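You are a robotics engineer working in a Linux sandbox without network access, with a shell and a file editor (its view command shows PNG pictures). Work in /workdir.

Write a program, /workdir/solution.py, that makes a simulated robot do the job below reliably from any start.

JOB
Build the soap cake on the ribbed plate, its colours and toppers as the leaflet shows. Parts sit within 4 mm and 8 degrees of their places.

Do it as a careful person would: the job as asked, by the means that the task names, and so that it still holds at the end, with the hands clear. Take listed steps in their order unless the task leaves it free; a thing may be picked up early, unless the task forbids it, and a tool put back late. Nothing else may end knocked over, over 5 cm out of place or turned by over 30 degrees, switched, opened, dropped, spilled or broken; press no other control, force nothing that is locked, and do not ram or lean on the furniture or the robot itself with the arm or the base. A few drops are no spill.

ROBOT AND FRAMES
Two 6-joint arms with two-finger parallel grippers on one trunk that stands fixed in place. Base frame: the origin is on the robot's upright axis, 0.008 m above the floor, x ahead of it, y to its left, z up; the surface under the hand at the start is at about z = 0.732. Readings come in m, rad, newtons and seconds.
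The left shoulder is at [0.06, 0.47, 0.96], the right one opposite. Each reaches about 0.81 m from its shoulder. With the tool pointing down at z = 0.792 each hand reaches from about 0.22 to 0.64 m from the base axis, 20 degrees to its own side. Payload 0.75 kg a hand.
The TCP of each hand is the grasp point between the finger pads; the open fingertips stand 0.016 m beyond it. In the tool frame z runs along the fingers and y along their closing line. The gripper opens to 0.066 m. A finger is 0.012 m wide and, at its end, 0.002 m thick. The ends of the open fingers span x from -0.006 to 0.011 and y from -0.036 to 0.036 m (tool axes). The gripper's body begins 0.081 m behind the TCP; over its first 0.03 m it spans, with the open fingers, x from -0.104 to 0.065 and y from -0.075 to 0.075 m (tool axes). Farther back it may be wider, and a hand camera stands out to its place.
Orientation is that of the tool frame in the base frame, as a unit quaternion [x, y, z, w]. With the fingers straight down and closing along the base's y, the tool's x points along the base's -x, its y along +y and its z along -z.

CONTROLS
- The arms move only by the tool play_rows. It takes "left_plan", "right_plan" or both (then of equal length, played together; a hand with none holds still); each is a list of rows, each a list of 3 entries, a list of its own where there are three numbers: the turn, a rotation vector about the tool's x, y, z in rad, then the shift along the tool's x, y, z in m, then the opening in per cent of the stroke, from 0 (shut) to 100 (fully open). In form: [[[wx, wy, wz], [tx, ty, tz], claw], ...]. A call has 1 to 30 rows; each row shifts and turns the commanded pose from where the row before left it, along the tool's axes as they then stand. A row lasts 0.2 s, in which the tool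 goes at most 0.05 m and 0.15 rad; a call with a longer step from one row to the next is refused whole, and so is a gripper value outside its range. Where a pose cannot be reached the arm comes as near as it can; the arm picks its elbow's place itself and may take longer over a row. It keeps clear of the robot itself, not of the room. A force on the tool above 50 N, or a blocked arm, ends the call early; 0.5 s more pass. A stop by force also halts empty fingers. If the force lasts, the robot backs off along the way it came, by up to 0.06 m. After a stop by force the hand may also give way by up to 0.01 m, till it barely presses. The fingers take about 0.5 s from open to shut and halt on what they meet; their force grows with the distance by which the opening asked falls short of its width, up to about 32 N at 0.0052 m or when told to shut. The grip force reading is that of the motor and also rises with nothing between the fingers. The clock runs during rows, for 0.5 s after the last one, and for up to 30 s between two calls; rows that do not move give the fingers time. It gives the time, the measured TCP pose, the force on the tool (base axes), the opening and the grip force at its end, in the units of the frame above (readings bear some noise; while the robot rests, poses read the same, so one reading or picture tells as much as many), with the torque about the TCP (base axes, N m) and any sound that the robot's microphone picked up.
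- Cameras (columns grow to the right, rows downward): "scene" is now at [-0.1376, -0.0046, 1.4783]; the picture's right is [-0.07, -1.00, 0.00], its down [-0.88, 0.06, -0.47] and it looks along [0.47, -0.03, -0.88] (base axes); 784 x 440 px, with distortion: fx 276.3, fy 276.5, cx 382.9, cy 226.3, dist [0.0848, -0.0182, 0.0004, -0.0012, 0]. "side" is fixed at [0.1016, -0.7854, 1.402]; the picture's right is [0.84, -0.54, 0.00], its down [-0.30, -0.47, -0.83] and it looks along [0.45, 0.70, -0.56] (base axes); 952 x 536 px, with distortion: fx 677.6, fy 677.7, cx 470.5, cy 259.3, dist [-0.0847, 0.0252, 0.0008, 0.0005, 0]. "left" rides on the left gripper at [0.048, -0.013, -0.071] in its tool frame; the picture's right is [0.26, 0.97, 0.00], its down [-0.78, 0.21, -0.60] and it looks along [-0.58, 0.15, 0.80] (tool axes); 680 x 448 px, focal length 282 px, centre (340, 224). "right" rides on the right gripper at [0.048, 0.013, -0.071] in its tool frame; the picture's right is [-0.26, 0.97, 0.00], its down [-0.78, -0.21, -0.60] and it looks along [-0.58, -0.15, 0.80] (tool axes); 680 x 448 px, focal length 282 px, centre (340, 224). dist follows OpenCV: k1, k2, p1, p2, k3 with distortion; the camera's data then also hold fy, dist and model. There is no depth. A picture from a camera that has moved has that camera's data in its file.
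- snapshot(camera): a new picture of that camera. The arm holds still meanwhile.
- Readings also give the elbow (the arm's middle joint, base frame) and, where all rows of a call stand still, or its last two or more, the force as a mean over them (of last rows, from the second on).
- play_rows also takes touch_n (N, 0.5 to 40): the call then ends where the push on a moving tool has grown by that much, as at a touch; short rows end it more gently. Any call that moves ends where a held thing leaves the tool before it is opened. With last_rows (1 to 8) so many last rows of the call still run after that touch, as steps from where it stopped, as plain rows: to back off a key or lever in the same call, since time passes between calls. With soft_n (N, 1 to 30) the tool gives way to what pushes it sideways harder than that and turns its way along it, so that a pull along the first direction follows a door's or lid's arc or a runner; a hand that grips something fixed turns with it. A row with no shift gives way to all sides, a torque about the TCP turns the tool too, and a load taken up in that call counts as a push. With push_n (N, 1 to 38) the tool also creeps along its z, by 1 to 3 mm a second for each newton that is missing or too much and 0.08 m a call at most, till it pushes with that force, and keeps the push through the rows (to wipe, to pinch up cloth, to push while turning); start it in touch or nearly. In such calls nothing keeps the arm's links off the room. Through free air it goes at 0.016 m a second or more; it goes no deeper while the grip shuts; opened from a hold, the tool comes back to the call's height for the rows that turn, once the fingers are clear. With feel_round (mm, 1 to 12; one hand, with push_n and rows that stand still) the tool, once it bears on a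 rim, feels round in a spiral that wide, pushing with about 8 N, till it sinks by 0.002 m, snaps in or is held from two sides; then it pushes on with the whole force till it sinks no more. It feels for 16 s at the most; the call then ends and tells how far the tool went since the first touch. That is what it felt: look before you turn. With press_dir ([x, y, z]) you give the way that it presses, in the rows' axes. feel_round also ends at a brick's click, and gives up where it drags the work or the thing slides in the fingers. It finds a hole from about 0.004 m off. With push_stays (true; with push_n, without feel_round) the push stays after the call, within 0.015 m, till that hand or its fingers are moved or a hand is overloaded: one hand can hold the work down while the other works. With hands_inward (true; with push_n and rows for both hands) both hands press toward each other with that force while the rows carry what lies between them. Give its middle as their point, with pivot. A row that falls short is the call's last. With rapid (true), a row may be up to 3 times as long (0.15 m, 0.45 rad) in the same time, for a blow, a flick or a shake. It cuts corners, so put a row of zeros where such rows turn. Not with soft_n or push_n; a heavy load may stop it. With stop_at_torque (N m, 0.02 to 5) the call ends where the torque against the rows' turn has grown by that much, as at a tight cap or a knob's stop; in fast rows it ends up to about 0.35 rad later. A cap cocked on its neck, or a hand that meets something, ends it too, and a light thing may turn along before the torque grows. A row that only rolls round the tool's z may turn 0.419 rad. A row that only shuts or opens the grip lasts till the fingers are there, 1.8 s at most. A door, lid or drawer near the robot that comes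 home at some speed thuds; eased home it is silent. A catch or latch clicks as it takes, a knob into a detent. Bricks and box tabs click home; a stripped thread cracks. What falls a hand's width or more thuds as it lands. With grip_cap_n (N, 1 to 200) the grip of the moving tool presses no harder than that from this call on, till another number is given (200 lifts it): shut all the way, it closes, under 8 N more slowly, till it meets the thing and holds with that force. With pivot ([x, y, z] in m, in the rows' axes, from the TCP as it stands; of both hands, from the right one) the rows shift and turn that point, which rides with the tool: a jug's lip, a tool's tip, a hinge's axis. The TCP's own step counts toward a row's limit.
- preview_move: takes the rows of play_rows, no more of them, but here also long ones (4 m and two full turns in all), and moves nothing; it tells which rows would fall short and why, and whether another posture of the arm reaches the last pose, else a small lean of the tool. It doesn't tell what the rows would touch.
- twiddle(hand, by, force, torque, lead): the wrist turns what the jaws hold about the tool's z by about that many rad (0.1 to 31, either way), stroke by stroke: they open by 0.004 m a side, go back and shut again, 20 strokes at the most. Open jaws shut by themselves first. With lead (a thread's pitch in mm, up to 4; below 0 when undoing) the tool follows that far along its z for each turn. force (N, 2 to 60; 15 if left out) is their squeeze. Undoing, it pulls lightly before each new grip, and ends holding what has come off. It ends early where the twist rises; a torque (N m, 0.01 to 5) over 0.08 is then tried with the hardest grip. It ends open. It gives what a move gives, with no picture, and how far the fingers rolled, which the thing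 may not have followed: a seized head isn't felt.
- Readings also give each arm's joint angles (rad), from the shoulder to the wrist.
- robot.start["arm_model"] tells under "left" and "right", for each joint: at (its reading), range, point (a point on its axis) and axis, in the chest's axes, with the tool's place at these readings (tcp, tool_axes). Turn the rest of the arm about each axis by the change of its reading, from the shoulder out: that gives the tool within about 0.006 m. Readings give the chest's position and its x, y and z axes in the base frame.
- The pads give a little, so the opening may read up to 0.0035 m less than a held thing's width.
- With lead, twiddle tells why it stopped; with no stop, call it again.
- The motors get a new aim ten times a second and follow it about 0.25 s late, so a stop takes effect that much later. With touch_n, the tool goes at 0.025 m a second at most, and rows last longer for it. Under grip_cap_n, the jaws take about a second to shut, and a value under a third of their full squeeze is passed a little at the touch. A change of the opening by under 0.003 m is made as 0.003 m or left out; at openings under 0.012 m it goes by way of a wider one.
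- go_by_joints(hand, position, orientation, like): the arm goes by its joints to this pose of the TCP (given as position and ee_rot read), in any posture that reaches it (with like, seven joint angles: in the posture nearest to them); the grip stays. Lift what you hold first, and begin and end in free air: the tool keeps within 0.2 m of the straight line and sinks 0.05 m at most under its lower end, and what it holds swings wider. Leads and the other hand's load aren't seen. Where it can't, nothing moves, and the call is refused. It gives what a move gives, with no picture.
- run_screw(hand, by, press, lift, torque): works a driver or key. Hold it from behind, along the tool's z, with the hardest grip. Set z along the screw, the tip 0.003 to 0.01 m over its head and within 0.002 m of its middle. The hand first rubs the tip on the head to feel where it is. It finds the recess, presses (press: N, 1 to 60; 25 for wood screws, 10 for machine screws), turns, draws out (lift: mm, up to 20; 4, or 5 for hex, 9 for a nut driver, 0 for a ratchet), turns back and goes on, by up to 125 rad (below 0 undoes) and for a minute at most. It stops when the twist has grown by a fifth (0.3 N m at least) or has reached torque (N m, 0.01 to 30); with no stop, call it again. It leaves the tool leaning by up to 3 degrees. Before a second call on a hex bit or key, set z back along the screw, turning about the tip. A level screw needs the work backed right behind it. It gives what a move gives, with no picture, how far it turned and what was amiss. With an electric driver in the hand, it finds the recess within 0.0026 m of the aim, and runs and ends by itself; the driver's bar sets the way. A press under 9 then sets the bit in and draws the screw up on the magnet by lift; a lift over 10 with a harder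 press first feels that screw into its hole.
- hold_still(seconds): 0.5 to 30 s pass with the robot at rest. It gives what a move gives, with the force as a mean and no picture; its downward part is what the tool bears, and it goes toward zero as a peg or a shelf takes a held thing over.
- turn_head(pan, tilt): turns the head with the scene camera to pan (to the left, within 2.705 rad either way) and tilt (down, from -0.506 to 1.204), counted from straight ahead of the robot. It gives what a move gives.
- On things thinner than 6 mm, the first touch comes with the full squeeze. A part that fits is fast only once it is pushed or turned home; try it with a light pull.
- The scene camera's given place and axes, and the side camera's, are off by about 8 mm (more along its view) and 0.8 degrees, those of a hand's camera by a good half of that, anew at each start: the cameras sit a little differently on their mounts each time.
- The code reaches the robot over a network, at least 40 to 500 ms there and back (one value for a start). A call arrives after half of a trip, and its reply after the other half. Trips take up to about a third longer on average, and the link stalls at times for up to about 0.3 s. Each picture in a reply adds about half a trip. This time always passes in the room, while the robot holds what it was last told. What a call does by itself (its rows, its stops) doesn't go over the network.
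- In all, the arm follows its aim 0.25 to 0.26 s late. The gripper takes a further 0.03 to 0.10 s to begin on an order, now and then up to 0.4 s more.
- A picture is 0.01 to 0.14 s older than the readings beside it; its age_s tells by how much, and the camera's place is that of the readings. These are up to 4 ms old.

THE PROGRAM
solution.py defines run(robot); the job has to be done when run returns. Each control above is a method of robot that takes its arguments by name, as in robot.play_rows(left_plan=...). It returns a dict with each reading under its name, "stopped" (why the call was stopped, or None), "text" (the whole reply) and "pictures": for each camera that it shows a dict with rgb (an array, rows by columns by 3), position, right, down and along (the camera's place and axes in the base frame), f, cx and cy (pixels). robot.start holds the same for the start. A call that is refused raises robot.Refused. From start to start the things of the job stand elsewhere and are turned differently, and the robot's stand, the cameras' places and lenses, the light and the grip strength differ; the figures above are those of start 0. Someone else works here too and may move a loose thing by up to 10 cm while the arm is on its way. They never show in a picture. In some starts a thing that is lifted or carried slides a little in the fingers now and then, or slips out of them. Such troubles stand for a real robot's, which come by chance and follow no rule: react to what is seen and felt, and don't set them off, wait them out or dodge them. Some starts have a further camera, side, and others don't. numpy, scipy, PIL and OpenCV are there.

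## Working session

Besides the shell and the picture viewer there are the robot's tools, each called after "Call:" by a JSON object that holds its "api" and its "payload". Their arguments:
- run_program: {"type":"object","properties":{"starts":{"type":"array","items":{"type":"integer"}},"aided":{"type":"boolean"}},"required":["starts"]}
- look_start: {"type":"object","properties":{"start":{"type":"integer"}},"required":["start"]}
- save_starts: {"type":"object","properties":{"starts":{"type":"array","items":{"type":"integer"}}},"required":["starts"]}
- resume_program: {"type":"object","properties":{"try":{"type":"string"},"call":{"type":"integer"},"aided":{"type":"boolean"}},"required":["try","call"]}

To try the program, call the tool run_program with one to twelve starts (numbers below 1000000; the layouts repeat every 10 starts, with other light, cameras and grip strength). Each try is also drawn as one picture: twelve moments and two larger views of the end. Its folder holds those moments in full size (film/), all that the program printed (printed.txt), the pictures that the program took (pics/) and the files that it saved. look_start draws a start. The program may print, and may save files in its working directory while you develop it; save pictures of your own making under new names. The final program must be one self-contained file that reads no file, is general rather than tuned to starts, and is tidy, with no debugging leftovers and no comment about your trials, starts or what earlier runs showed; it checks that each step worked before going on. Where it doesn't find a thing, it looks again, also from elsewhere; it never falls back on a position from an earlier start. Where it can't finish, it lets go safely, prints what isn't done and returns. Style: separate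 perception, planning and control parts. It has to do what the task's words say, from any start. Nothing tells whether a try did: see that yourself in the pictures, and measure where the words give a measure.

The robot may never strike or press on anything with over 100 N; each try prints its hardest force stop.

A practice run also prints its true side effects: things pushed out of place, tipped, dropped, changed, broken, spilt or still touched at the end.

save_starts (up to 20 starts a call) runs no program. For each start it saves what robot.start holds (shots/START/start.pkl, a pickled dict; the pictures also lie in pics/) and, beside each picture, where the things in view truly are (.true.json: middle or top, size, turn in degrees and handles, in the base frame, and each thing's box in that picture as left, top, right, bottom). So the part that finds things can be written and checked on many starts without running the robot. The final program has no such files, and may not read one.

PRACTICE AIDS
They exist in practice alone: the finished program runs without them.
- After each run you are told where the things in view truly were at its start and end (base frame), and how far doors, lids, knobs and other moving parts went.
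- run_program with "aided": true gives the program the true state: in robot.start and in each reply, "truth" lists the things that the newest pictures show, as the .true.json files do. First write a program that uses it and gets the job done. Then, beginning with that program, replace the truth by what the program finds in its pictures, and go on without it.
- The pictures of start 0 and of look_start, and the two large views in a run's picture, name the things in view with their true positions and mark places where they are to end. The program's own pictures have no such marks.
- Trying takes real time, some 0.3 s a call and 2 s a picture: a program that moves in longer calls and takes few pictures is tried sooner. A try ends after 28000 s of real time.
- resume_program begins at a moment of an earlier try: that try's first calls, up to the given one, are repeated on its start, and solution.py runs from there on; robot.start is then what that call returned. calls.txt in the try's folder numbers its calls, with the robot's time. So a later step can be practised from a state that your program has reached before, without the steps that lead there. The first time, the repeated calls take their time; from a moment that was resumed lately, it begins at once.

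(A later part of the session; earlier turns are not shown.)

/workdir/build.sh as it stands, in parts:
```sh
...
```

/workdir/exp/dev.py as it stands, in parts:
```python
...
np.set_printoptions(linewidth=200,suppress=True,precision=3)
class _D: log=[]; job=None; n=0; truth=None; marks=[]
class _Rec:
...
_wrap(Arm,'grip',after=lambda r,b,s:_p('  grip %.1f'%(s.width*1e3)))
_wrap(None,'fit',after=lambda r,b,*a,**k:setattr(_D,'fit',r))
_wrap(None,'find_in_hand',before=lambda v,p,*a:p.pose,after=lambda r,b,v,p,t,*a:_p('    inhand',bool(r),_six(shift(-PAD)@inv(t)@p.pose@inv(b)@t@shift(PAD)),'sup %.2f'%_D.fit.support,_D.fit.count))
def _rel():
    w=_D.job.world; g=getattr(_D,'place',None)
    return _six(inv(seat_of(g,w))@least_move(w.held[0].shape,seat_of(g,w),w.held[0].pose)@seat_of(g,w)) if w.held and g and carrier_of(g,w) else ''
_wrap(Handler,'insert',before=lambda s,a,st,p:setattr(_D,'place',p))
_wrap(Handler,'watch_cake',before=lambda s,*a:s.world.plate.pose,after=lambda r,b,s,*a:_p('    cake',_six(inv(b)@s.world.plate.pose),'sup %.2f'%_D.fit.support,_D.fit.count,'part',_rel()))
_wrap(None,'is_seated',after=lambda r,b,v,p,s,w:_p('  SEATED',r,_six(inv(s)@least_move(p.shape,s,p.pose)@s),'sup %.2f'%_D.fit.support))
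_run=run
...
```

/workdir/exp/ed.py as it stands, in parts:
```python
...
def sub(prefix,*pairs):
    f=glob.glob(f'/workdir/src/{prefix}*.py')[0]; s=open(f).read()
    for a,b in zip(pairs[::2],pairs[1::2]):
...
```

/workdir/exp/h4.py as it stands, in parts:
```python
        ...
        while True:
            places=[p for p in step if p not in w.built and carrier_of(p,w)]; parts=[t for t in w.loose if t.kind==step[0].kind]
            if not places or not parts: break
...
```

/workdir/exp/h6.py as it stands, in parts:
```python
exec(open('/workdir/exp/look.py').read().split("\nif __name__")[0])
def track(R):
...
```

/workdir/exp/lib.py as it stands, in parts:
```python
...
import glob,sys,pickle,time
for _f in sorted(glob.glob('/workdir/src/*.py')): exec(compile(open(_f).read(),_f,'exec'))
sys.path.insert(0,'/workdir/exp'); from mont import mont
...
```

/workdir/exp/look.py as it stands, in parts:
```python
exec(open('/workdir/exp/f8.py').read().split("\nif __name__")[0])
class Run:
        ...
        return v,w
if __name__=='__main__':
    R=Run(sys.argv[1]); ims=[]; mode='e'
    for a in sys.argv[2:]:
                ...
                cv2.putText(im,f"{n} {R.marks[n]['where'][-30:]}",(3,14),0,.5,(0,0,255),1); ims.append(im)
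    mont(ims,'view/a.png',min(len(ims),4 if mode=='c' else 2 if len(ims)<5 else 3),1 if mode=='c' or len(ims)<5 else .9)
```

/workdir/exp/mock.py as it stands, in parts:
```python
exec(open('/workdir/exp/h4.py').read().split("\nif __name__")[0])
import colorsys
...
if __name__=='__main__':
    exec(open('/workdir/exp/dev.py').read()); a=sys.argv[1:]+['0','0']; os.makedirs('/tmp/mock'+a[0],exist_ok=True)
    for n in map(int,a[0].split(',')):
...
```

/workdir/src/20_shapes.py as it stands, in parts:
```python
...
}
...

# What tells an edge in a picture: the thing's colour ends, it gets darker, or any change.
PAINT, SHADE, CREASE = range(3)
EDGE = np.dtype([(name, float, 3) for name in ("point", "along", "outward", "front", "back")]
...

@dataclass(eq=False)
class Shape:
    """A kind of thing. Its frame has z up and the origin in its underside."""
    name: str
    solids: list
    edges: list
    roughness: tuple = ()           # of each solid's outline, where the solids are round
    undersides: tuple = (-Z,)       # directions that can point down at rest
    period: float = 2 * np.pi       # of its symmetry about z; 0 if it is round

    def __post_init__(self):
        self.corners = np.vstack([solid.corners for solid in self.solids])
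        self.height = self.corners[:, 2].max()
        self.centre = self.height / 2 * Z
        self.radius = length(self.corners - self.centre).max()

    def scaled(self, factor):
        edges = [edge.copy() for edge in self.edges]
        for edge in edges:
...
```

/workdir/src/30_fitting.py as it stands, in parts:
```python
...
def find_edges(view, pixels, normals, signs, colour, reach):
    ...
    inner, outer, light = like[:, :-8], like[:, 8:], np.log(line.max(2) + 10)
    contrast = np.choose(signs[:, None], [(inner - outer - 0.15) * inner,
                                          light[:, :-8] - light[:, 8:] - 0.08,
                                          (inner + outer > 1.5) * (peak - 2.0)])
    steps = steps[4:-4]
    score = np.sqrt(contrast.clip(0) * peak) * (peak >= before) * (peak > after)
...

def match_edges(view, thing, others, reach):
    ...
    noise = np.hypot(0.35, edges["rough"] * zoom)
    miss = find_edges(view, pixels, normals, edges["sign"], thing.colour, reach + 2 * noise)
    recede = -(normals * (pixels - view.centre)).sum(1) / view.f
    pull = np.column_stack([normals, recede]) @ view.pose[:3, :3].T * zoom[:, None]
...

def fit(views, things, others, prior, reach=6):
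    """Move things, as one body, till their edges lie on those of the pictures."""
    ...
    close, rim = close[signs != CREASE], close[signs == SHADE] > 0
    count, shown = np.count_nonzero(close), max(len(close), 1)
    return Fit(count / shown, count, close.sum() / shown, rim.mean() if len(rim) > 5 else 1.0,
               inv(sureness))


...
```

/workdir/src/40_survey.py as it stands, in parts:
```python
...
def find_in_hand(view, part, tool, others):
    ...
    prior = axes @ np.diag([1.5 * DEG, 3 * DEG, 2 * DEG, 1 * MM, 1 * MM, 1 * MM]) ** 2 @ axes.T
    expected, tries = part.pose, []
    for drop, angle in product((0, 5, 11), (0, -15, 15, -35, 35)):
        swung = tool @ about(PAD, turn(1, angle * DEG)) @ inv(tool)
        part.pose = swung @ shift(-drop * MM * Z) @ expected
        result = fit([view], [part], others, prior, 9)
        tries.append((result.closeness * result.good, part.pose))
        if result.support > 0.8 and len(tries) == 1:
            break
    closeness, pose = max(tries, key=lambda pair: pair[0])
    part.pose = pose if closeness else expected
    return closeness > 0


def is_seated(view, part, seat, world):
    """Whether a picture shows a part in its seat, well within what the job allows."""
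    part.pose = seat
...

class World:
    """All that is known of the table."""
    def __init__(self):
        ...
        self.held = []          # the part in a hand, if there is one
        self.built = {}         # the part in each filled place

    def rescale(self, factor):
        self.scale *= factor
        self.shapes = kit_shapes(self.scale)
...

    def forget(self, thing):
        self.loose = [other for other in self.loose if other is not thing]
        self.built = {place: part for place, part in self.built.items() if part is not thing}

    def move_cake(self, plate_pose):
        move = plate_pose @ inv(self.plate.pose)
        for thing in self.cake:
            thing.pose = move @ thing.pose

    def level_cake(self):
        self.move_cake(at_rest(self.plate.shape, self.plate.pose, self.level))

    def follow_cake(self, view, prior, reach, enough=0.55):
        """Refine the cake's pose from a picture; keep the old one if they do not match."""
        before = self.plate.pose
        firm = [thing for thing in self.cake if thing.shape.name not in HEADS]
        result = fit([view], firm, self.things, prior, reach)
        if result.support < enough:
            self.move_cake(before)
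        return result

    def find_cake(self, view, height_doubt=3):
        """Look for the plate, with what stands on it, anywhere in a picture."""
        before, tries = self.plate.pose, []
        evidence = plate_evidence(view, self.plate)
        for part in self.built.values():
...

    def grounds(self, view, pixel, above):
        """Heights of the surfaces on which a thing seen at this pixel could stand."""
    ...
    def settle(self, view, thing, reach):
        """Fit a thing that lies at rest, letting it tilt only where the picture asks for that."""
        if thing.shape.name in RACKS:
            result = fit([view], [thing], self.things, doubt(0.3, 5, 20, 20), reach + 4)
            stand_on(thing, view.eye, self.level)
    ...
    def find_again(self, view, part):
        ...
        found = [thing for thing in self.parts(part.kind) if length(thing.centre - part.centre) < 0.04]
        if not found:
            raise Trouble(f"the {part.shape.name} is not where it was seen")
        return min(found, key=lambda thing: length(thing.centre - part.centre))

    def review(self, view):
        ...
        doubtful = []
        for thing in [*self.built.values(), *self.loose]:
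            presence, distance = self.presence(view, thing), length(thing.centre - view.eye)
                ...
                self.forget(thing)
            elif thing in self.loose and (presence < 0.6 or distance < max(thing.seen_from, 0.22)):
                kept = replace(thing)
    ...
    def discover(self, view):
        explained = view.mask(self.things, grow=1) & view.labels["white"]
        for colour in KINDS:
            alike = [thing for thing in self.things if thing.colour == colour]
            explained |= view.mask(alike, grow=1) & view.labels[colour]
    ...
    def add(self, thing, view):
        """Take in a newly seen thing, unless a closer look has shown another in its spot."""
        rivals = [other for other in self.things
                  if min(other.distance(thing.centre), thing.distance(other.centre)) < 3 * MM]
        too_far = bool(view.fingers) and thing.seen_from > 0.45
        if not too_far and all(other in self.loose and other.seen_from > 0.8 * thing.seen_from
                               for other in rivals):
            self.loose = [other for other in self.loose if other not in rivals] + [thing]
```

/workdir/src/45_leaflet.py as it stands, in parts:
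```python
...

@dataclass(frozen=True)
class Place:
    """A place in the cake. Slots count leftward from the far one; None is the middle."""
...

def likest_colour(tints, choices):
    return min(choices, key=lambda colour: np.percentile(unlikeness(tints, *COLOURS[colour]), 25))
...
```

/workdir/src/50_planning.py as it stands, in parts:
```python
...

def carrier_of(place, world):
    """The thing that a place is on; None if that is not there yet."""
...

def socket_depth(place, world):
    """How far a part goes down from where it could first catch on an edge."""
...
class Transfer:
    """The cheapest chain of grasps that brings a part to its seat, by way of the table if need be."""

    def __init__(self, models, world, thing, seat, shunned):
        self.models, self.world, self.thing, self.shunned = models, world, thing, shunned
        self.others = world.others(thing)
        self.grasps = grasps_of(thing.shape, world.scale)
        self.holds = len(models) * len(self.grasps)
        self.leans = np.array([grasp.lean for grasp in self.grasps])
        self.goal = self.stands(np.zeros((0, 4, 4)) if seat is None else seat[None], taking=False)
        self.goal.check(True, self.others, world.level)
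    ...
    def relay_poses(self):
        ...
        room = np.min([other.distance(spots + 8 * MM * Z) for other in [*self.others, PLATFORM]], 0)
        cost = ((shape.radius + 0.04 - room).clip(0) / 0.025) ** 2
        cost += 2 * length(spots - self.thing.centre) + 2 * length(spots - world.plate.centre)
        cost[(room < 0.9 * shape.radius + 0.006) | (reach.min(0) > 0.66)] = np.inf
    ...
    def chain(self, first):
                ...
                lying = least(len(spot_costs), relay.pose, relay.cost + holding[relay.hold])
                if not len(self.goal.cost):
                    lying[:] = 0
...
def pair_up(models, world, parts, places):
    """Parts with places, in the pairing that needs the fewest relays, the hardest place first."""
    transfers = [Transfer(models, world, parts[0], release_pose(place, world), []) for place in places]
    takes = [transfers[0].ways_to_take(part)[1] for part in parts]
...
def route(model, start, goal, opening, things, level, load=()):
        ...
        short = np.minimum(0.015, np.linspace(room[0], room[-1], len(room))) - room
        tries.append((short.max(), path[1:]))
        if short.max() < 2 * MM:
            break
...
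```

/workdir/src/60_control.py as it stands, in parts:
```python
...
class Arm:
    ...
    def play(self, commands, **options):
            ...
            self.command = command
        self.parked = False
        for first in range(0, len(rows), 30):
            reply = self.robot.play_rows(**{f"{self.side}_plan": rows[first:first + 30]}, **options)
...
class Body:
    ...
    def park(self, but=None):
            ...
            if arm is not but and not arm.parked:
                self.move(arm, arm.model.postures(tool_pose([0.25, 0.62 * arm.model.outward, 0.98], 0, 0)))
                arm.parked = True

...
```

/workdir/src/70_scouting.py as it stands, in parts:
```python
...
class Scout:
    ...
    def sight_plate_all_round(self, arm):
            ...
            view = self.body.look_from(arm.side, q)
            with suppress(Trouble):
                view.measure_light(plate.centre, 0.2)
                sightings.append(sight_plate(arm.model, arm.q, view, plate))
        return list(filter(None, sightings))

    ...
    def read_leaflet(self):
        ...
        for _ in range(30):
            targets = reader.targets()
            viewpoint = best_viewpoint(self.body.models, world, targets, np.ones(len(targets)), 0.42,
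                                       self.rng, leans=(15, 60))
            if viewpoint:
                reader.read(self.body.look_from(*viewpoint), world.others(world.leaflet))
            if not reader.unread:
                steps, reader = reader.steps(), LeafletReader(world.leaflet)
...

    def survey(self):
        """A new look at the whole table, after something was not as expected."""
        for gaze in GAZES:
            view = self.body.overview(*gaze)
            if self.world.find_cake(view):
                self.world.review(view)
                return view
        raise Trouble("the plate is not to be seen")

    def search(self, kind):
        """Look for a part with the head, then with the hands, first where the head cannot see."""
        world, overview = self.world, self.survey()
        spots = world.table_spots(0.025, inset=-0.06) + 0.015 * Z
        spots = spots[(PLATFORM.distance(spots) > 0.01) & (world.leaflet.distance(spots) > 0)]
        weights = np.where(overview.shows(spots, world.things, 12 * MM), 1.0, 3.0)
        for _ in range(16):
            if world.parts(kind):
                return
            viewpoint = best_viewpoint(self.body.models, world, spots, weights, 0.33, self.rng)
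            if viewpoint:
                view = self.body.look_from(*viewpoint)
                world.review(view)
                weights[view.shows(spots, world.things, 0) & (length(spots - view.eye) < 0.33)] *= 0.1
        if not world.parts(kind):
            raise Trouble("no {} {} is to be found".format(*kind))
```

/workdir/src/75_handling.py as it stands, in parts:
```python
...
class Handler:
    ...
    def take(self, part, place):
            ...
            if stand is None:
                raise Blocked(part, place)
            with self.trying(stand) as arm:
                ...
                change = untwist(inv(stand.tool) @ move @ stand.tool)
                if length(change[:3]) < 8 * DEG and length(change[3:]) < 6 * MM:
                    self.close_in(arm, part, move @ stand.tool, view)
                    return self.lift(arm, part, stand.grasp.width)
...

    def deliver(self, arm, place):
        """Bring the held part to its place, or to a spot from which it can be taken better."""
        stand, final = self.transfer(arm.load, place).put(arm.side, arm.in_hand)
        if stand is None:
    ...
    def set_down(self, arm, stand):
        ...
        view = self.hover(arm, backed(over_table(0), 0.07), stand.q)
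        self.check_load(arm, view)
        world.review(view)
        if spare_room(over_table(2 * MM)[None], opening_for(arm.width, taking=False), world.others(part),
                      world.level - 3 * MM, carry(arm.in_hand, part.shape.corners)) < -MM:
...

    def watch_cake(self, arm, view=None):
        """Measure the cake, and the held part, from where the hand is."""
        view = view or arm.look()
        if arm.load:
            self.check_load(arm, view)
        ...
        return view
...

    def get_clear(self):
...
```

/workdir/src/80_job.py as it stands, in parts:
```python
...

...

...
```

```bash
cd /workdir && rm -rf bak/src_b && cp -r src bak/src_b && cat > /tmp/e.py <<'E'
import sys; sys.path.insert(0,'/workdir/exp')
from ed import sub
sub('20','''# What tells an edge in a picture: the thing's colour ends, it gets darker, or any change.
PAINT, SHADE, CREASE = range(3)''','''# What tells an edge in a picture: the thing's colour ends, it gets darker, the shade changes
# on the thing, or it changes from the thing to one of the same colour behind it.
PAINT, SHADE, CREASE, FAINT = range(4)''')
sub('30','''    contrast = np.choose(signs[:, None], [(inner - outer - 0.15) * inner,
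                                          light[:, :-8] - light[:, 8:] - 0.08,
                                          (inner + outer > 1.5) * (peak - 2.0)])
''','''    paint, darker = (inner - outer - 0.15) * inner, light[:, :-8] - light[:, 8:]
    contrast = np.choose(signs[:, None], [paint, darker - 0.08, (inner + outer > 1.5) * (peak - 2.0),
                                          np.maximum(paint, (abs(darker) - 0.08) * inner ** 2)])
''','''    miss = find_edges(view, pixels, normals, edges["sign"], thing.colour, reach + 2 * noise)
''','''    if thing.shape.name in HEADS and thing.seen_from < 0.3:
        for other in [*view.fingers, *others]:
            if other.colour == thing.colour and other is not thing:
                edges["sign"][other.hides(view.eye, points + unit(points - view.eye), 0)] = FAINT
    miss = find_edges(view, pixels, normals, edges["sign"], thing.colour, reach + 2 * noise)
''')
sub('40','''    expected, tries = part.pose, []
    for drop, angle in product((0, 5, 11), (0, -15, 15, -35, 35)):
        swung = tool @ about(PAD, turn(1, angle * DEG)) @ inv(tool)
        part.pose = swung @ shift(-drop * MM * Z) @ expected
        result = fit([view], [part], others, prior, 9)
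        tries.append((result.closeness * result.good, part.pose))
        if result.support > 0.8 and len(tries) == 1:
            break
    closeness, pose = max(tries, key=lambda pair: pair[0])
    part.pose = pose if closeness else expected
    return closeness > 0
''','''    expected, tries = part.pose, []
    across = unit(np.cross(tool[:3, 1], expected[:3, 2]))
    cants = (0, -12, 12, -24, 24) if part.shape.name in HEADS else (0,)
    for drop, angle, cant in product((0, 5, 11), (0, -15, 15, -35, 35), cants):
        swung = twist(np.r_[(angle * tool[:3, 1] + cant * across) * DEG, 0, 0, 0])
        part.pose = about(carry(tool, PAD), swung) @ shift(-drop * MM * Z) @ expected
        result = fit([view], [part], others, prior, 9)
        tries.append((result.closeness * result.good * 0.92 ** np.count_nonzero([drop, angle, cant]),
                      part.pose))
        if result.support > 0.8 and len(tries) == 1:
            break
    worth, pose = max(tries, key=lambda pair: pair[0])
    part.pose = pose if worth else expected
    return worth > 0
''')
E
python3 /tmp/e.py && cat > exp/i1.py <<'E'
exec(open('/workdir/exp/look.py').read().split("\nif __name__==")[0])
R=Run('10:3'); ims=[]
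for grp in([389,391,394,398],[412,420,426,431],[452,460,472,482]):
    ih=None
    for n in grp:
        v,w=R.state(n); p=w.held[0]; p.seen_from=.1; T=v.fingers[0].pose
        w.leaflet=find_leaflet(R.state(71)[0],w.level)
        if ih is not None: p.pose=T@ih
        b=p.pose; t0=time.time(); ok=find_in_hand(v,p,T,w.things); ih=inv(T)@p.pose; r=fit([v],[replace(p)],w.others(p),doubt(.01,.01,.01,.01),2)
        print(n,ok,(untwist(shift(-PAD)@inv(T)@p.pose@inv(b)@T@shift(PAD))*np.r_[[1/DEG]*3,[1e3]*3]).round(1),round(r.support,2),round(r.closeness,2),r.count,round(time.time()-t0,2))
        ims.append(draw(v,[p],w.things,k=2,crop=200))
mont(ims,'view/a.png',4,.8)
E
python3 exp/i1.py
```

```text
389 True [ 0.   0.3  0.1 -0.1  0.1  0.1] 0.9 0.78 43 0.03
391 True [-0.3  0.3  0.3  0.1 -0.1 -0.3] 0.84 0.73 41 0.03
394 True [ 0.1 -0.1 -0.2 -0.1  0.1  0.3] 0.94 0.82 45 0.03Traceback (most recent call last):
  File "/workdir/exp/i1.py", line 6, in <module>
    v,w=R.state(n); p=w.held[0]; p.seen_from=.1; T=v.fingers[0].pose
                      ~~~~~~^^^
IndexError: list index out of range
```

View /workdir/view/a.png

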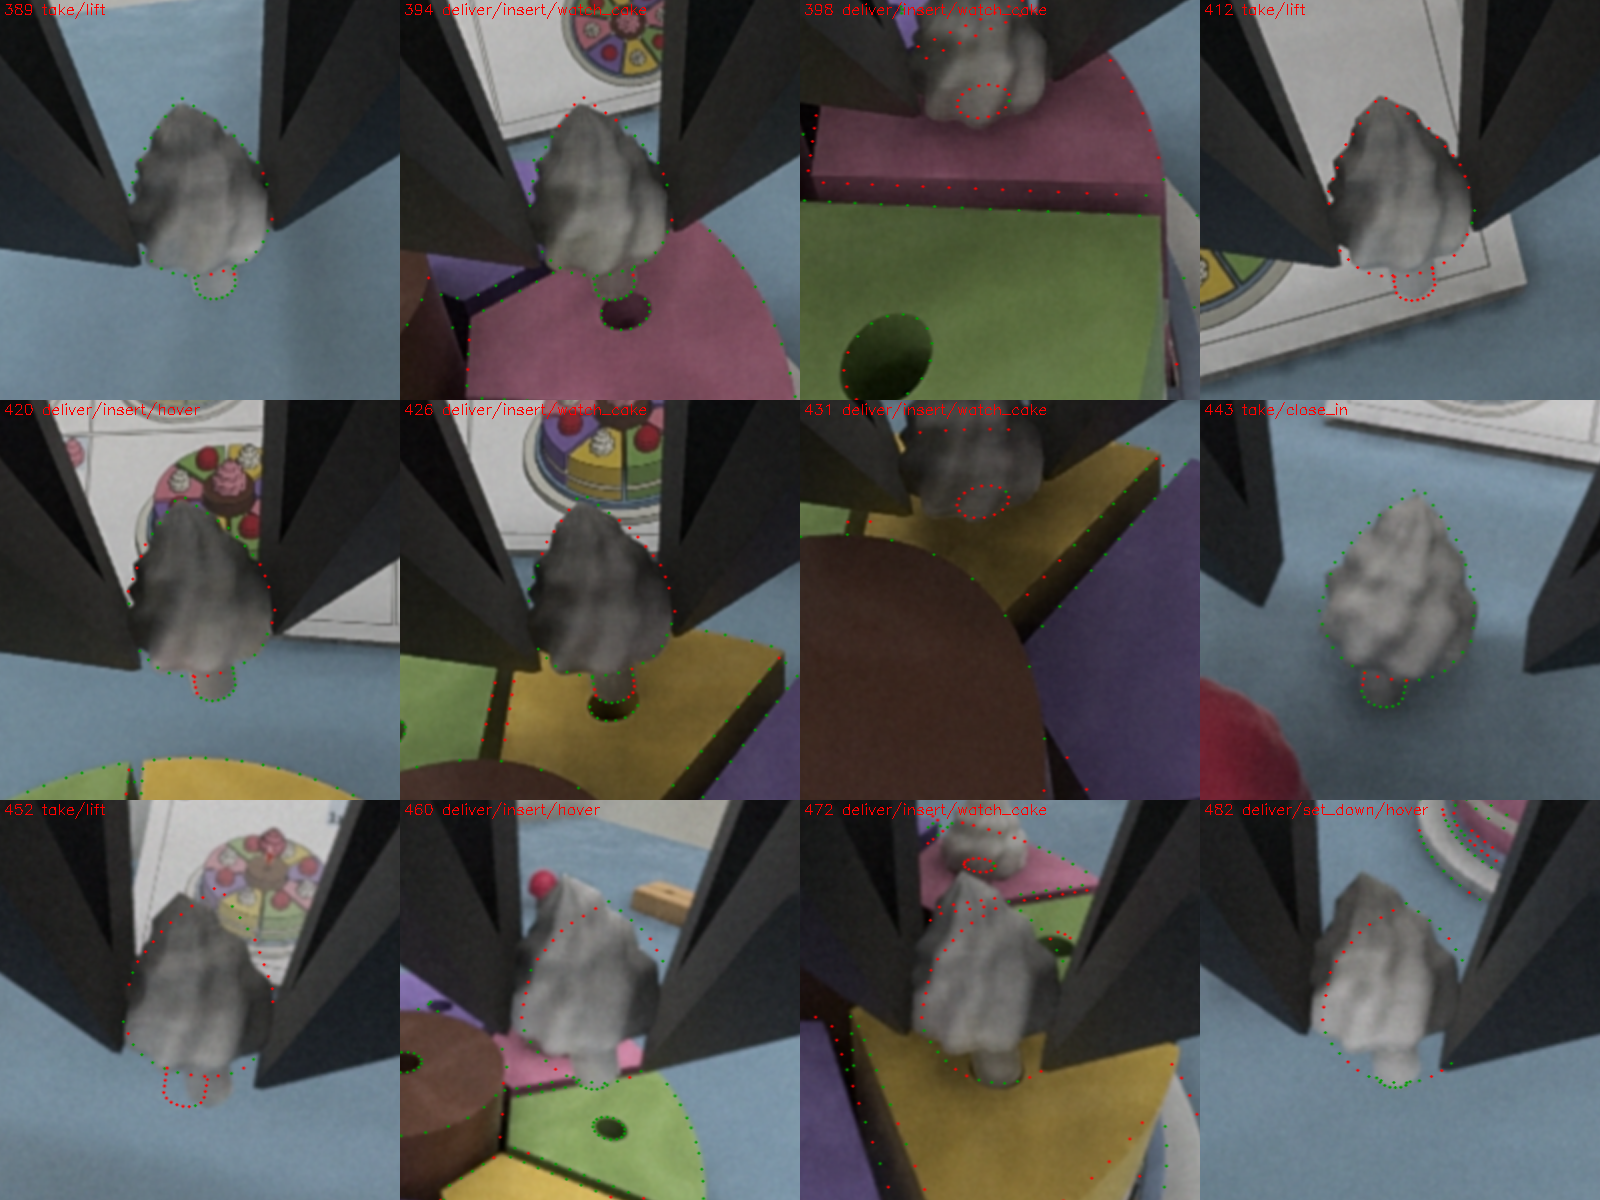

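```bash
cd /workdir && sed -i 's/,398\]/]/; s/,431\]/]/; s/a.png.,4,.8/a.png'"'"',5,.7/' exp/i1.py && python3 exp/i1.py
```

```text
389 True [ 0.   0.3  0.1 -0.1  0.1  0.1] 0.9 0.78 43 0.03
391 True [-0.3  0.3  0.3  0.1 -0.1 -0.3] 0.84 0.73 41 0.03
394 True [ 0.1 -0.1 -0.2 -0.1  0.1  0.3] 0.94 0.82 45 0.03
412 True [ 0.1  0.1 -0.4 -0.4  0.  -0.4] 0.8 0.7 41 1.3
420 True [ 0.3 -0.1 -0.4  0.  -0.1 -0.1] 0.86 0.77 44 0.03
426 True [-0.1  1.3  0.1 -0.1 -0.1 -0. ] 0.75 0.64 38 1.35
452 True [12.5 -2.1 -7.6 -0.6 -1.8 -0.1] 0.81 0.63 42 1.26
460 True [ 0.3  0.1 -0.   0.1  0.2  0.1] 0.84 0.69 43 0.03
472 True [ 1.6 -2.4 -1.8 -1.  -0.5  0.3] 1.0 0.84 38 0.03
482 True [ 0.3  1.5  0.3  0.7  0.2 -0.2] 0.86 0.73 44 0.03
```

View /workdir/view/a.png

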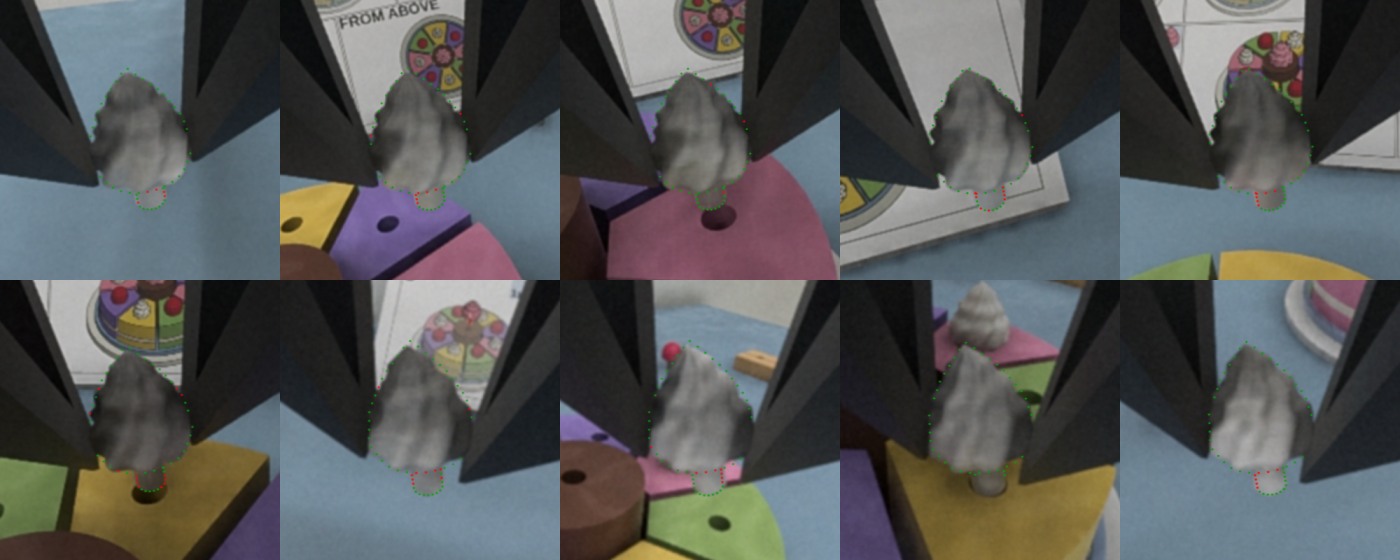

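```bash
cd /workdir && cat > /tmp/e.py <<'E'
import sys,re,glob; sys.path.insert(0,'/workdir/exp')
from ed import sub
def cut(prefix,a,b,new=''):
    f=glob.glob(f'/workdir/src/{prefix}*.py')[0]; s=open(f).read(); assert s.count(a)==1,(a,s.count(a)); i=s.index(a); j=s.index(b,i+1) if b else len(s); open(f,'w').write(s[:i]+new+s[j:]); return s[i:j]
open('/workdir/exp/ed.py','a').write('''def cut(prefix,a,b,new=''):
    f=glob.glob(f'/workdir/src/{prefix}*.py')[0]; s=open(f).read(); assert s.count(a)==1,(a,s.count(a)); i=s.index(a); j=s.index(b,i+1) if b else len(s); open(f,'w').write(s[:i]+new+s[j:]); return s[i:j]
''')
place=cut('45','@dataclass(frozen=True)\nclass Place','def likest_colour')
open('/workdir/src/20_shapes.py','a').write(place)
cut('30','@dataclass\nclass Fit','def fit(','''@dataclass
class Fit:
    shown: int              # edge points in view
    count: int              # how many of them lie on an edge of the picture
    closeness: float        # their share, weighted by how well they do, to choose between like poses
    hole: float             # their share for the hole's rim alone; 1 if it is out of view
    doubt: np.ndarray

    @property
    def support(self):
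        return self.count / self.shown

    @property
    def good(self):
        return self.support > 0.55 and self.count >= 12


''')
sub('30','''    count, shown = np.count_nonzero(close), max(len(close), 1)
    return Fit(count / shown, count, close.sum() / shown, rim.mean() if len(rim) > 5 else 1.0,
               inv(sureness))
''','''    shown = max(len(close), 1)
    return Fit(shown, np.count_nonzero(close), close.sum() / shown,
               rim.mean() if len(rim) > 5 else 1.0, inv(sureness))


def best_fit(view, things, others, guesses, prior, reach, enough=0.55, plenty=0.8):
    """Fit from several guesses, each a move with a weight; tells whether any of them matched."""
    before = best = [thing.pose for thing in things]
    best_worth = 0
    for move, weight in guesses:
        for thing, pose in zip(things, before):
            thing.pose = move @ pose
        result = fit([view], things, others, prior, reach)
        if result.support > enough and result.count >= 12 and weight * result.closeness > best_worth:
            best, best_worth = [thing.pose for thing in things], weight * result.closeness
            if weight * result.support > plenty:
                break
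    for thing, pose in zip(things, best):
        thing.pose = pose
    return best_worth > 0
''')
cut('40','    expected, tries = part.pose, []\n    across','class World','''    across, guesses = unit(np.cross(tool[:3, 1], part.pose[:3, 2])), []
    cants = (0, -12, 12, -24, 24) if part.shape.name in HEADS else (0,)
    for drop, angle, cant in product((0, 5, 11), (0, -15, 15, -35, 35), cants):
        swung = twist(np.r_[(angle * tool[:3, 1] + cant * across) * DEG, 0, 0, 0])
        guesses.append((about(carry(tool, PAD), swung) @ shift(-drop * MM * Z),
                        0.9 ** np.count_nonzero([drop, angle, cant])))
    return best_fit(view, [part], others, guesses, prior, 9)


''')
sub('40','''        self.built = {}         # the part in each filled place
''','''        self.built = {}         # the part in each filled place
        self.unsure = set()     # places that need a look to tell whether they are well filled
        self.refuted = []       # parts that a close look has shown not to be there
''','''    def forget(self, thing):
        self.loose = [other for other in self.loose if other is not thing]
        self.built = {place: part for place, part in self.built.items() if part is not thing}
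''','''    def forget(self, thing):
        self.loose = [other for other in self.loose if other is not thing]

    def below(self, place):
        """The place of the part that carries a topper."""
        return next(other for other in self.built if other.slot == place.slot and other.name not in HEADS)

    def seat(self, place):
        """The pose of a part that sits in its place."""
        size = self.scale * MM
        if place.name in HEADS:
            carrier = self.built[self.below(place)]
            return carrier.pose @ shift((carrier.shape.height - PEG["height"] * size) * Z)
        floor = self.plate.pose @ shift(PLATE["floor"] * size * Z)
        if place.name == "wedge":
            return floor @ turn(2, place.slot * np.pi / 4) @ shift(WEDGE["hole_at"] * size * X)
        return floor

    def vacate(self, place):
        """Count a place as not filled, and so the topper's place above it."""
        for other in [*self.built, *self.unsure]:
            if other == place or other.slot == place.slot and other.name in HEADS:
                self.built.pop(other, None)
                self.unsure.discard(other)
''')
cut('40','    def follow_cake','    def grounds','''    def fit_cake(self, view, guesses, prior, reach, **limits):
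        before, firm = self.plate.pose, [thing for thing in self.cake if thing.shape.name not in HEADS]
        found = best_fit(view, firm, self.things, guesses, prior, reach, **limits)
        for topper in set(self.cake) - set(firm):
            topper.pose = self.plate.pose @ inv(before) @ topper.pose
        return found

    def track_cake(self, view):
        """Measure the cake in a close look; tells whether it is about where it was."""
        guesses = [(np.eye(4), 1)] + [(shift(5 * MM * way), 0.95) for way in ring(6)]
        return self.fit_cake(view, guesses, doubt(0.3, 1.5, 2, 2), 9)

    def find_cake(self, view, height_doubt=3):
        """Look for the plate, with what stands on it, anywhere in a picture."""
        before, evidence = self.plate.pose, plate_evidence(view, self.plate)
        for part in self.built.values():
            evidence[view.labels[part.colour]] = 1
        evidence[(evidence > 0) & ~covered_table(view) | view.mask([self.leaflet])] = 0
        whole = Shape("cake", [Solid(carry(inv(before), thing.corners)) for thing in self.cake], [])
        probe = Thing(whole, "white", before)
        for reach in (250, 20):
            move_to_pixel(probe, view, slide(view, probe, evidence, reach)[0])
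        guesses = [(probe.pose @ turn(2, yaw) @ inv(before), 0.95 + 0.05 * np.cos(yaw))
                   for yaw in np.arange(0, 360 if self.built else 45, 11.25) * DEG]
        found = self.fit_cake(view, guesses, doubt(0.5, 8, 15, height_doubt), 7, enough=0.35, plenty=1)
        if not self.built:
            yaw = heading(self.plate.pose[:, 0])
            self.move_cake(self.plate.pose @ turn(2, wrap(yaw, np.pi / 4) - yaw))
        return found

    def judge(self, view, place):
        """Whether a close look shows a place well filled; None if it shows too little of it."""
        seat = self.seat(place)
        part = Thing(self.shapes[place.name], place.colour, seat, length(seat[:3, 3] - view.eye))
        others = [thing for thing in self.things
                  if thing.kind != place.kind or length(thing.centre - part.centre) > 0.02]
        result = fit([view], [part], others, doubt(3, 3, 2, 2), 8)
        miss = untwist(inv(seat) @ least_move(part.shape, seat, part.pose) @ seat)
        if result.shown < 25:
            return None
        if not (result.good and length(miss[3:]) < 3.5 * MM
                and length(miss[:3]) < (7 if place.name in HEADS else 4.5) * DEG):
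            return False
        part.pose = seat
        fit([view], [part], others, doubt(0.3, 2, 1.5, 0.3), 8)
        self.loose = [thing for thing in self.loose if thing in others]
        self.built[place] = part
        self.unsure.discard(place)
        return True

''')
sub('40','''        if thing.shape.name in RACKS:
            result = fit''','''        if thing.shape.name in RACKS and not view.fingers:
            result = fit''','''        if not found:
            raise Trouble(f"the {part''','''        if not found:
            self.refuted.append(part)
            raise Trouble(f"the {part''','for thing in [*self.built.values(), *self.loose]:','for thing in self.loose:',
'''            elif thing in self.loose and (presence < 0.6 or distance < max(thing.seen_from, 0.22)):''','''            elif presence < 0.6 or distance < max(thing.seen_from, 0.22):''',
'''        for colour in KINDS:
            fresh =''','''        for colour in PARTS if view.fingers else KINDS:
            fresh =''',
'''        too_far = bool(view.fingers) and thing.seen_from > 0.45
        if not too_far and all(other in self.loose and other.seen_from > 0.8 * thing.seen_from
                               for other in rivals):
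''','''        refuted = any(other.kind == thing.kind and length(other.centre - thing.centre) < 0.012
                      for other in self.refuted)
        if thing.seen_from > 0.45 and (view.fingers or refuted):
            return
        if all(other in self.loose and other.shape.name not in RACKS
               and other.seen_from > 0.8 * thing.seen_from for other in rivals):
''','''unless a closer look has shown another in its spot''','''unless a closer look has shown otherwise''')
cut('50','def carrier_of','def socket_depth')
for f in glob.glob('/workdir/src/*.py')+['/workdir/exp/h4.py','/workdir/exp/dev.py']:
    s=open(f).read(); s=re.sub(r'seat_of\((\w+), ?(\w+)\)',r'\2.seat(\1)',s); open(f,'w').write(s)
sub('50','''        self.others = world.others(thing)
''','''        self.others, self.aside = world.others(thing), seat is None
''','''        self.goal = self.stands(np.zeros((0, 4, 4)) if seat is None else seat[None], taking=False)''','''        self.goal = self.stands(np.zeros((0, 4, 4)) if self.aside else seat[None], taking=False)''',
'''                if not len(self.goal.cost):''','''                if self.aside:''',
'''    """The cheapest chain of grasps that brings a part to its seat, by way of the table if need be."""''','''    """The cheapest chain of grasps that brings a part to its seat, by way of the table if need be.

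    With no seat, the part is only to be put aside on a roomy spot.
    """''',
'''        cost = ((shape.radius + 0.04 - room).clip(0) / 0.025) ** 2
''','''        cost = ((shape.radius + (0.1 if self.aside else 0.04) - room).clip(0) / 0.025) ** 2
''','''                       - 30 * (length(part.centre - world.seat(place)[:3, 3]) < 0.036)
                       for place, transfer in zip(places, transfers)]
                      for part, take in zip(parts, takes)])
''','''                       for transfer in transfers] for take in takes])
''','''    transfers = [Transfer(models, world, parts[0]''','''    parts = [part for part in parts if world.plate.distance(part.centre) < 0.03
             or part.centre[2] > world.level + 0.045] or parts      # those on the cake come first
    transfers = [Transfer(models, world, parts[0]''',
'''        tries.append((short.max(), path[1:]))
''','''        stride = np.clip(0.14 // (np.abs(np.diff(path, axis=0)).sum(1).mean() + 1e-6), 1, 4)
        tries.append((short.max(), path[int(stride)::int(stride)]))
''')
sub('60','''        self.parked = False
        for first''','''        rows += [[[0] * 3, [0] * 3, claw]] * 3      # time for the arm to come to rest
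        self.parked = False
        for first''','''                self.move(arm, arm.model.postures(tool_pose([0.25, 0.62 * arm.model.outward, 0.98], 0, 0)))
''','''                spot = [0.27, 0.62 * arm.model.outward, self.world.level + 0.18]
                self.move(arm, arm.model.postures(tool_pose(spot, 0, 0)))
''')
cut('70','    def survey','    def search','''    def survey(self):
        """A new look at the whole table, after something was not as expected."""
        world, before = self.world, self.world.plate.pose
        for gaze in GAZES:
            view = self.body.overview(*gaze)
            if world.find_cake(view):
                change = untwist(inv(before) @ world.plate.pose)
                if length(change[3:5]) < 5 * MM and abs(change[2]) < 5 * DEG:
                    world.move_cake(before)     # the hands' cameras have measured it more finely
                world.review(view)
                return view
        raise Trouble("the plate is not to be seen")

    def look_at(self, points, within, weights=1.0, leans=(0, 45)):
        """A hand's picture that shows as many of some points as can be."""
        viewpoint = best_viewpoint(self.body.models, self.world, points, weights * np.ones(len(points)),
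                                   within, self.rng, leans)
        if not viewpoint:
            raise Trouble("no hand can look there")
        return self.body.look_from(*viewpoint)

    def examine(self, part):
        top = part.corners[part.corners[:, 2].argmax()] + 3 * MM * Z
        self.world.find_again(self.look_at(top[None], 0.26, leans=(0, 60)), part)

    def inspect(self):
        """Look at the unsure places till it is clear of each whether it is well filled."""
        world, strikes = self.world, Counter()
        while world.unsure:
            places = sorted(world.unsure, key=lambda place: (place.name in HEADS, str(place)))
            tops = [carry(world.seat(place), np.array([0.02, 0, world.shapes[place.name].height + MM]))
                    for place in places]
            view = self.look_at(np.array(tops), 0.25)
            if not world.track_cake(view):
                raise Trouble("the cake is not where it was")
            for place in places:
                if place in world.unsure:
                    strikes[place] += {True: 0, None: 1, False: 4}[world.judge(view, place)]
                    if strikes[place] >= 12:
                        world.vacate(place)
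                        world.review(view)

''')
sub('70','''            targets = reader.targets()
            viewpoint = best_viewpoint(self.body.models, world, targets, np.ones(len(targets)), 0.42,
                                       self.rng, leans=(15, 60))
            if viewpoint:
                reader.read(self.body.look_from(*viewpoint), world.others(world.leaflet))
''','''            with suppress(Trouble):
                view = self.look_at(reader.targets(), 0.42, leans=(15, 60))
                reader.read(view, world.others(world.leaflet))
''','''            viewpoint = best_viewpoint(self.body.models, world, spots, weights, 0.33, self.rng)
            if viewpoint:
                view = self.body.look_from(*viewpoint)
                world.review(view)
                weights[view.shows(spots, world.things, 0) & (length(spots - view.eye) < 0.33)] *= 0.1
''','''            view = self.look_at(spots, 0.33, weights)
            world.review(view)
            weights[view.shows(spots, world.things, 0) & (length(spots - view.eye) < 0.33)] *= 0.1
''')
sub('75','raise Blocked(part, place)','raise Blocked(f"no hand can take the {part.shape.name} as it would have to")',
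'''                if length(change[:3]) < 8 * DEG and length(change[3:]) < 6 * MM:
''','''                room = spare_room(move @ stand.tool[None], arm.opening, self.world.others(part),
                                  self.world.level)
                if length(change[:3]) < 8 * DEG and length(change[3:]) < 6 * MM and room > -3 * MM:
''','''        """Bring the held part to its place, or to a spot from which it can be taken better."""
''','''        """Bring the held part to its place, or to a spot from which it can be taken better."""
''')
cut('75','    def watch_cake','    def get_clear','''    def watch_cake(self, arm, view):
        """Measure the held part and the cake from where the hand is."""
        self.check_load(arm, view)
        if not self.world.track_cake(view):
            raise Trouble("the cake is not where it was")

    def watch_socket(self, arm, view, place):
        self.watch_cake(arm, view)
        if place.name in HEADS and self.world.judge(view, self.world.below(place)) is False:
            self.world.unsure.add(self.world.below(place))
            raise Trouble(f"{self.world.below(place)} does not seem to sit right")

    def insert(self, arm, stand, place):
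        part, world = arm.load, self.world
        lip = socket_depth(place, world)

        def over_seat(height):
            """The tool's pose, and the point of its frame that has to be right."""
            outward = np.interp(height, [0, lip], [1.5 * MM, 0.4 * MM])     # leaves room for the core
            pose = world.seat(place) @ shift([outward * (place.name == "wedge"), 0, height])
            return holding(part.shape, pose, arm.in_hand, stand.tool), arm.in_hand[:3, 3]

        top = max(thing.corners[:, 2].max() for thing in world.cake)
        clear = max(top - world.seat(place)[2, 3], lip) + 12 * MM
        world.level_cake()
        self.watch_socket(arm, self.hover(arm, backed(over_seat(clear)[0], 0.02), stand.q), place)
        arm.align(*over_seat(clear), 1.5 * MM)
        arm.align(*over_seat(lip + 5 * MM), 1.5 * MM)
        for attempt in range(5):
            self.watch_socket(arm, arm.look(), place)
            arm.align(*over_seat(lip + 3 * MM), 0.8 * MM)
            self.work_in(arm, over_seat, lip, (1.2 + 0.4 * attempt) * MM)
            arm.glide(*over_seat(3 * MM if place.name in HEADS else -MM), free=False)
            self.watch_cake(arm, arm.look())
            if (part.pose - world.seat(place))[2, 3] < 0.6 * lip:
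                return self.leave_in(arm, place)
            arm.glide(*over_seat(lip + 6 * MM))
        raise Trouble(f"{place} does not go in")

    def work_in(self, arm, over_seat, lip, radius):
        """Lower the part past the socket's lip in small circles, so that it finds its way in."""
        upper, point = over_seat(lip + 1.5 * MM)
        ends = [arm.model.solve(tool, arm.q, point) for tool in (upper, over_seat(lip - 3 * MM)[0])]
        share = np.linspace(0, 1, 21)
        circles = np.tile(ring(7), (3, 1)) * radius * np.minimum(1, 4 * (1 - share))[:, None]
        nimble = np.array([1, 0, 0.3, 1, 1, 0])
        rates = np.linalg.pinv(arm.model.jacobian(arm.q, point)[3:] * nimble, 0.05) * nimble[:, None]
        arm.follow(np.linspace(*ends, len(share)) + circles @ rates.T, free=False)

    def leave_in(self, arm, place):
        """Let the part go; its place stays unsure till a picture has shown it well filled."""
        world = self.world
        world.built[place] = replace(arm.load, pose=world.seat(place))
        world.unsure.add(place)
        view = self.let_go(arm)
        if world.track_cake(view):
            world.judge(view, place)

    def make_way(self, part, place):
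        """Put aside a loose part that lies close to a blocked part or to its place."""
        ends = np.array([part.centre, self.world.seat(place)[:3, 3]])
        for thing in sorted(self.world.loose, key=lambda thing: thing.distance(ends).min()):
            if thing is not part and thing.shape.name not in RACKS and thing.distance(ends).min() < 0.08:
                with suppress(Blocked):
                    self.take(thing, None)
                    return self.deliver(None)
        raise Trouble(f"there is no way to bring the {part.shape.name} to its place")

''')
sub('75','''    def deliver(self, arm, place):
        """Bring the held part to its place, or to a spot from which it can be taken better."""
''','''    def deliver(self, place):
        """Bring the held part to its place, or to a spot from which it can be taken better."""
        arm = next(arm for arm in self.body.arms.values() if arm.load)
''','''        self.check_load(arm, view)
        world.review(view)
''','''        with suppress(Trouble):
            self.check_load(arm, view)
        world.review(view)
''','''            if arm.load and arm.width < 5 * MM:
''','''            if arm.load:
                arm.play([arm.command])
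            if arm.load and arm.width < 4 * MM:
''')
cut('80','TRIES_PER_PLACE',None,'''TRIES_PER_PLACE = 16


class Job:
    """Goes through the leaflet's steps, always starting from what the cameras have shown."""

    def __init__(self, robot):
        self.world = World()
        self.body = Body(robot, self.world)
        self.scout, self.handler = Scout(self.body), Handler(self.body)
        self.steps = []
        self.errands = []       # where to try to bring the held part, before it is put aside

    def open_places(self):
        """The unfilled places of the first step that is not finished."""
        for step in self.steps:
            places = [place for place in step if place not in self.world.built]
            if places:
                return places
        return []

    def fetch(self, places):
        """Take a part for one of the places, or do what brings that nearer."""
        world, kind = self.world, places[0].kind
        if not world.parts(kind):
            self.scout.search(kind)
        part, place = pair_up(self.body.models, world, world.parts(kind), places)[0]
        try:
            self.errands = [place, place]
            self.handler.take(part, place)
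        except Blocked:
            self.errands = []
            part = min(world.parts(kind), key=lambda other: length(other.centre - part.centre))
            if part.seen_from > 0.3:
                self.scout.examine(part)
            else:
                self.handler.make_way(part, place)

    def advance(self):
        world, places = self.world, self.open_places()
        if world.held:
            place = self.errands.pop() if self.errands else None
            self.handler.deliver(place if place in places and not world.unsure else None)
        elif world.unsure:
            self.scout.inspect()
        else:
            self.fetch(places)

    def build(self):
        """Fill all places; it is done when a last inspection has found every part in its own."""
        world, tries, troubled, inspected = self.world, Counter(), False, False
        while self.open_places() or world.unsure or not inspected:
            if not (self.open_places() or inspected):
                world.unsure = set(world.built)
            inspected = not self.open_places()
            tries[len(world.built)] += not world.held or troubled
            if tries[len(world.built)] > TRIES_PER_PLACE:
                raise Trouble("there is no headway after many tries")
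            try:
                if troubled:
                    self.handler.get_clear()
                    self.scout.survey()
                self.advance()
                troubled = False
            except (Trouble, self.body.robot.Refused) as trouble:
                print(f"Looking again: {trouble}.")
                troubled = True

    def wind_up(self):
        """Leave with empty hands, clear of the work."""
        for _ in range(4):
            with suppress(Trouble, self.body.robot.Refused):
                self.handler.get_clear()
                if self.world.held:
                    self.handler.deliver(None)
                return self.body.park()

    def run(self):
        try:
            for arm in self.body.arms.values():
                arm.get_in_step()
            self.scout.get_bearings()
            self.steps = self.scout.read_leaflet()
            self.build()
            print("The cake is built.")
        except (Trouble, self.body.robot.Refused) as trouble:
            undone = [str(place) for step in self.steps for place in step
                      if place not in self.world.built or place in self.world.unsure]
            print(f"Stopping: {trouble}. Not done: {', '.join(undone) or 'the whole cake'}.")
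        self.wind_up()


def run(robot):
    Job(robot).run()


''')
s=open('/workdir/exp/dev.py').read()
s=s.replace("if w.held and g and carrier_of(g,w) else ''","if w.held and g else ''")
i=s.index("_wrap(None,'is_seated'"); j=s.index('\n',i)
s=s[:i]+'''def _fit(r,b,v,T,*a,**k): _D.fit=r; _D.fits.append((r,T[0],T[0].pose)); del _D.fits[:-200]
def _judged(r,seat,w,v,p):
    f,t,P=_D.fits[0]
    if r is not None: _p('  JUDGE',p.name,p.slot,r,_six(inv(seat)@least_move(t.shape,seat,P)@seat),'sup %.2f'%f.support,f.shown)
_wrap(World,'judge',before=lambda w,v,p:(_D.fits.clear(),w.seat(p))[1],after=_judged)
_wrap(None,'best_fit',before=lambda *a,**k:_D.fits.clear(),after=lambda r,b,*a,**k:setattr(_D,'fit',max((f[0] for f in _D.fits),key=lambda f:f.closeness)))
_wrap(Scout,'survey',after=lambda r,b,s:_p('survey',s.world.plate.pose[:3,3],dict(Counter(t.shape.name for t in s.world.loose))))
_wrap(Scout,'get_bearings',after=lambda r,b,s:_p('stock',dict(Counter(t.shape.name for t in s.world.loose))))'''+s[j:]
s=s.replace("_wrap(None,'fit',after=lambda r,b,*a,**k:setattr(_D,'fit',r))","_wrap(None,'fit',after=lambda *a,**k:_fit(*a,**k))").replace("class _D: ","class _D: fits=[]; ")
open('/workdir/exp/dev.py','w').write(s)
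s=open('/workdir/exp/h4.py').read().replace("carrier_of(p,w)","(p.name not in HEADS or any(o.slot==p.slot for o in w.built))"); open('/workdir/exp/h4.py','w').write(s)
E
python3 /tmp/e.py && ./build.sh exp/dev.py && (python3 exp/mock.py 0,1,2,3,4 > /tmp/a.txt 2>&1 & python3 exp/mock.py 5,6,7,8,9 > /tmp/b.txt 2>&1; wait); cat /tmp/a.txt /tmp/b.txt | grep -E -v "align|inhand True|cake \[|JUDGE.*True|TAKE|plan [lr]|put|grip|steps|calib" | cut -c1-200 | head -120
```

```text
0 picks 15 built 14 3
1 picks 16 built 16 2
2 wedge0 t0 [0.55 0.48]: l f0/0 l10 c14.5 tilt9 -> l f0/0 l10 c14.5 tilt10; l f1/6 l40 c7.4 tilt40 -> l f1/6 l40 c5.5 tilt40; 
2 roseNone t0 [0.68 0.05]: l f1/0 l51 c26.1 tilt51 -> l f1/0 l51 c10.4 tilt51; 
2 picks 19 built 18 3
3 picks 19 built 18 4
4 wedge1 t0 [0.56 0.12]: l f0/0 l10 c22.3 tilt10 -> l f0/0 l10 c22.3 tilt10; l f1/0 l40 c15.5 tilt40 -> l f1/0 l40 c14.1 tilt39; 
4 roseNone t0 [0.78 0.26]: NO WAY start 1 inf room -6.3 goal 325 0.3
4 picks 20 built 18 4
5 picks 19 built 18 3
6 picks 22 built 17 4
7 picks 19 built 18 4
8 picks 20 built 18 4
9 wedge6 t0 [ 0.78 -0.31]: r f2/0 l50 c14.0 tilt50 -> r f2/0 l50 c10.5 tilt50; r f0/0 l0 c0.1 tilt0 -> r f0/0 l0 c0.1 tilt0; 
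9 picks 19 built 18 4Traceback (most recent call last):
  File "/tmp/e.py", line 348, in <module>
    cut('80','TRIES_PER_PLACE',None,'''TRIES_PER_PLACE = 16
    ~~~^^^^^^^^^^^^^^^^^^^^^^^^^^^^^^^^^^^^^^^^^^^^^^^^^^^^
    
    
    ...<93 lines>...
    
    
    ''')
    ^^^^
  File "/tmp/e.py", line 4, in cut
    f=glob.glob(f'/workdir/src/{prefix}*.py')[0]; s=open(f).read(); assert s.count(a)==1,(a,s.count(a)); i=s.index(a); j=s.index(b,i+1) if b else len(s); open(f,'w').write(s[:i]+new+s[j:]); return s[i:j]
                                                                           ^^^^^^^^^^^^^
AssertionError: ('TRIES_PER_PLACE', 2)
```

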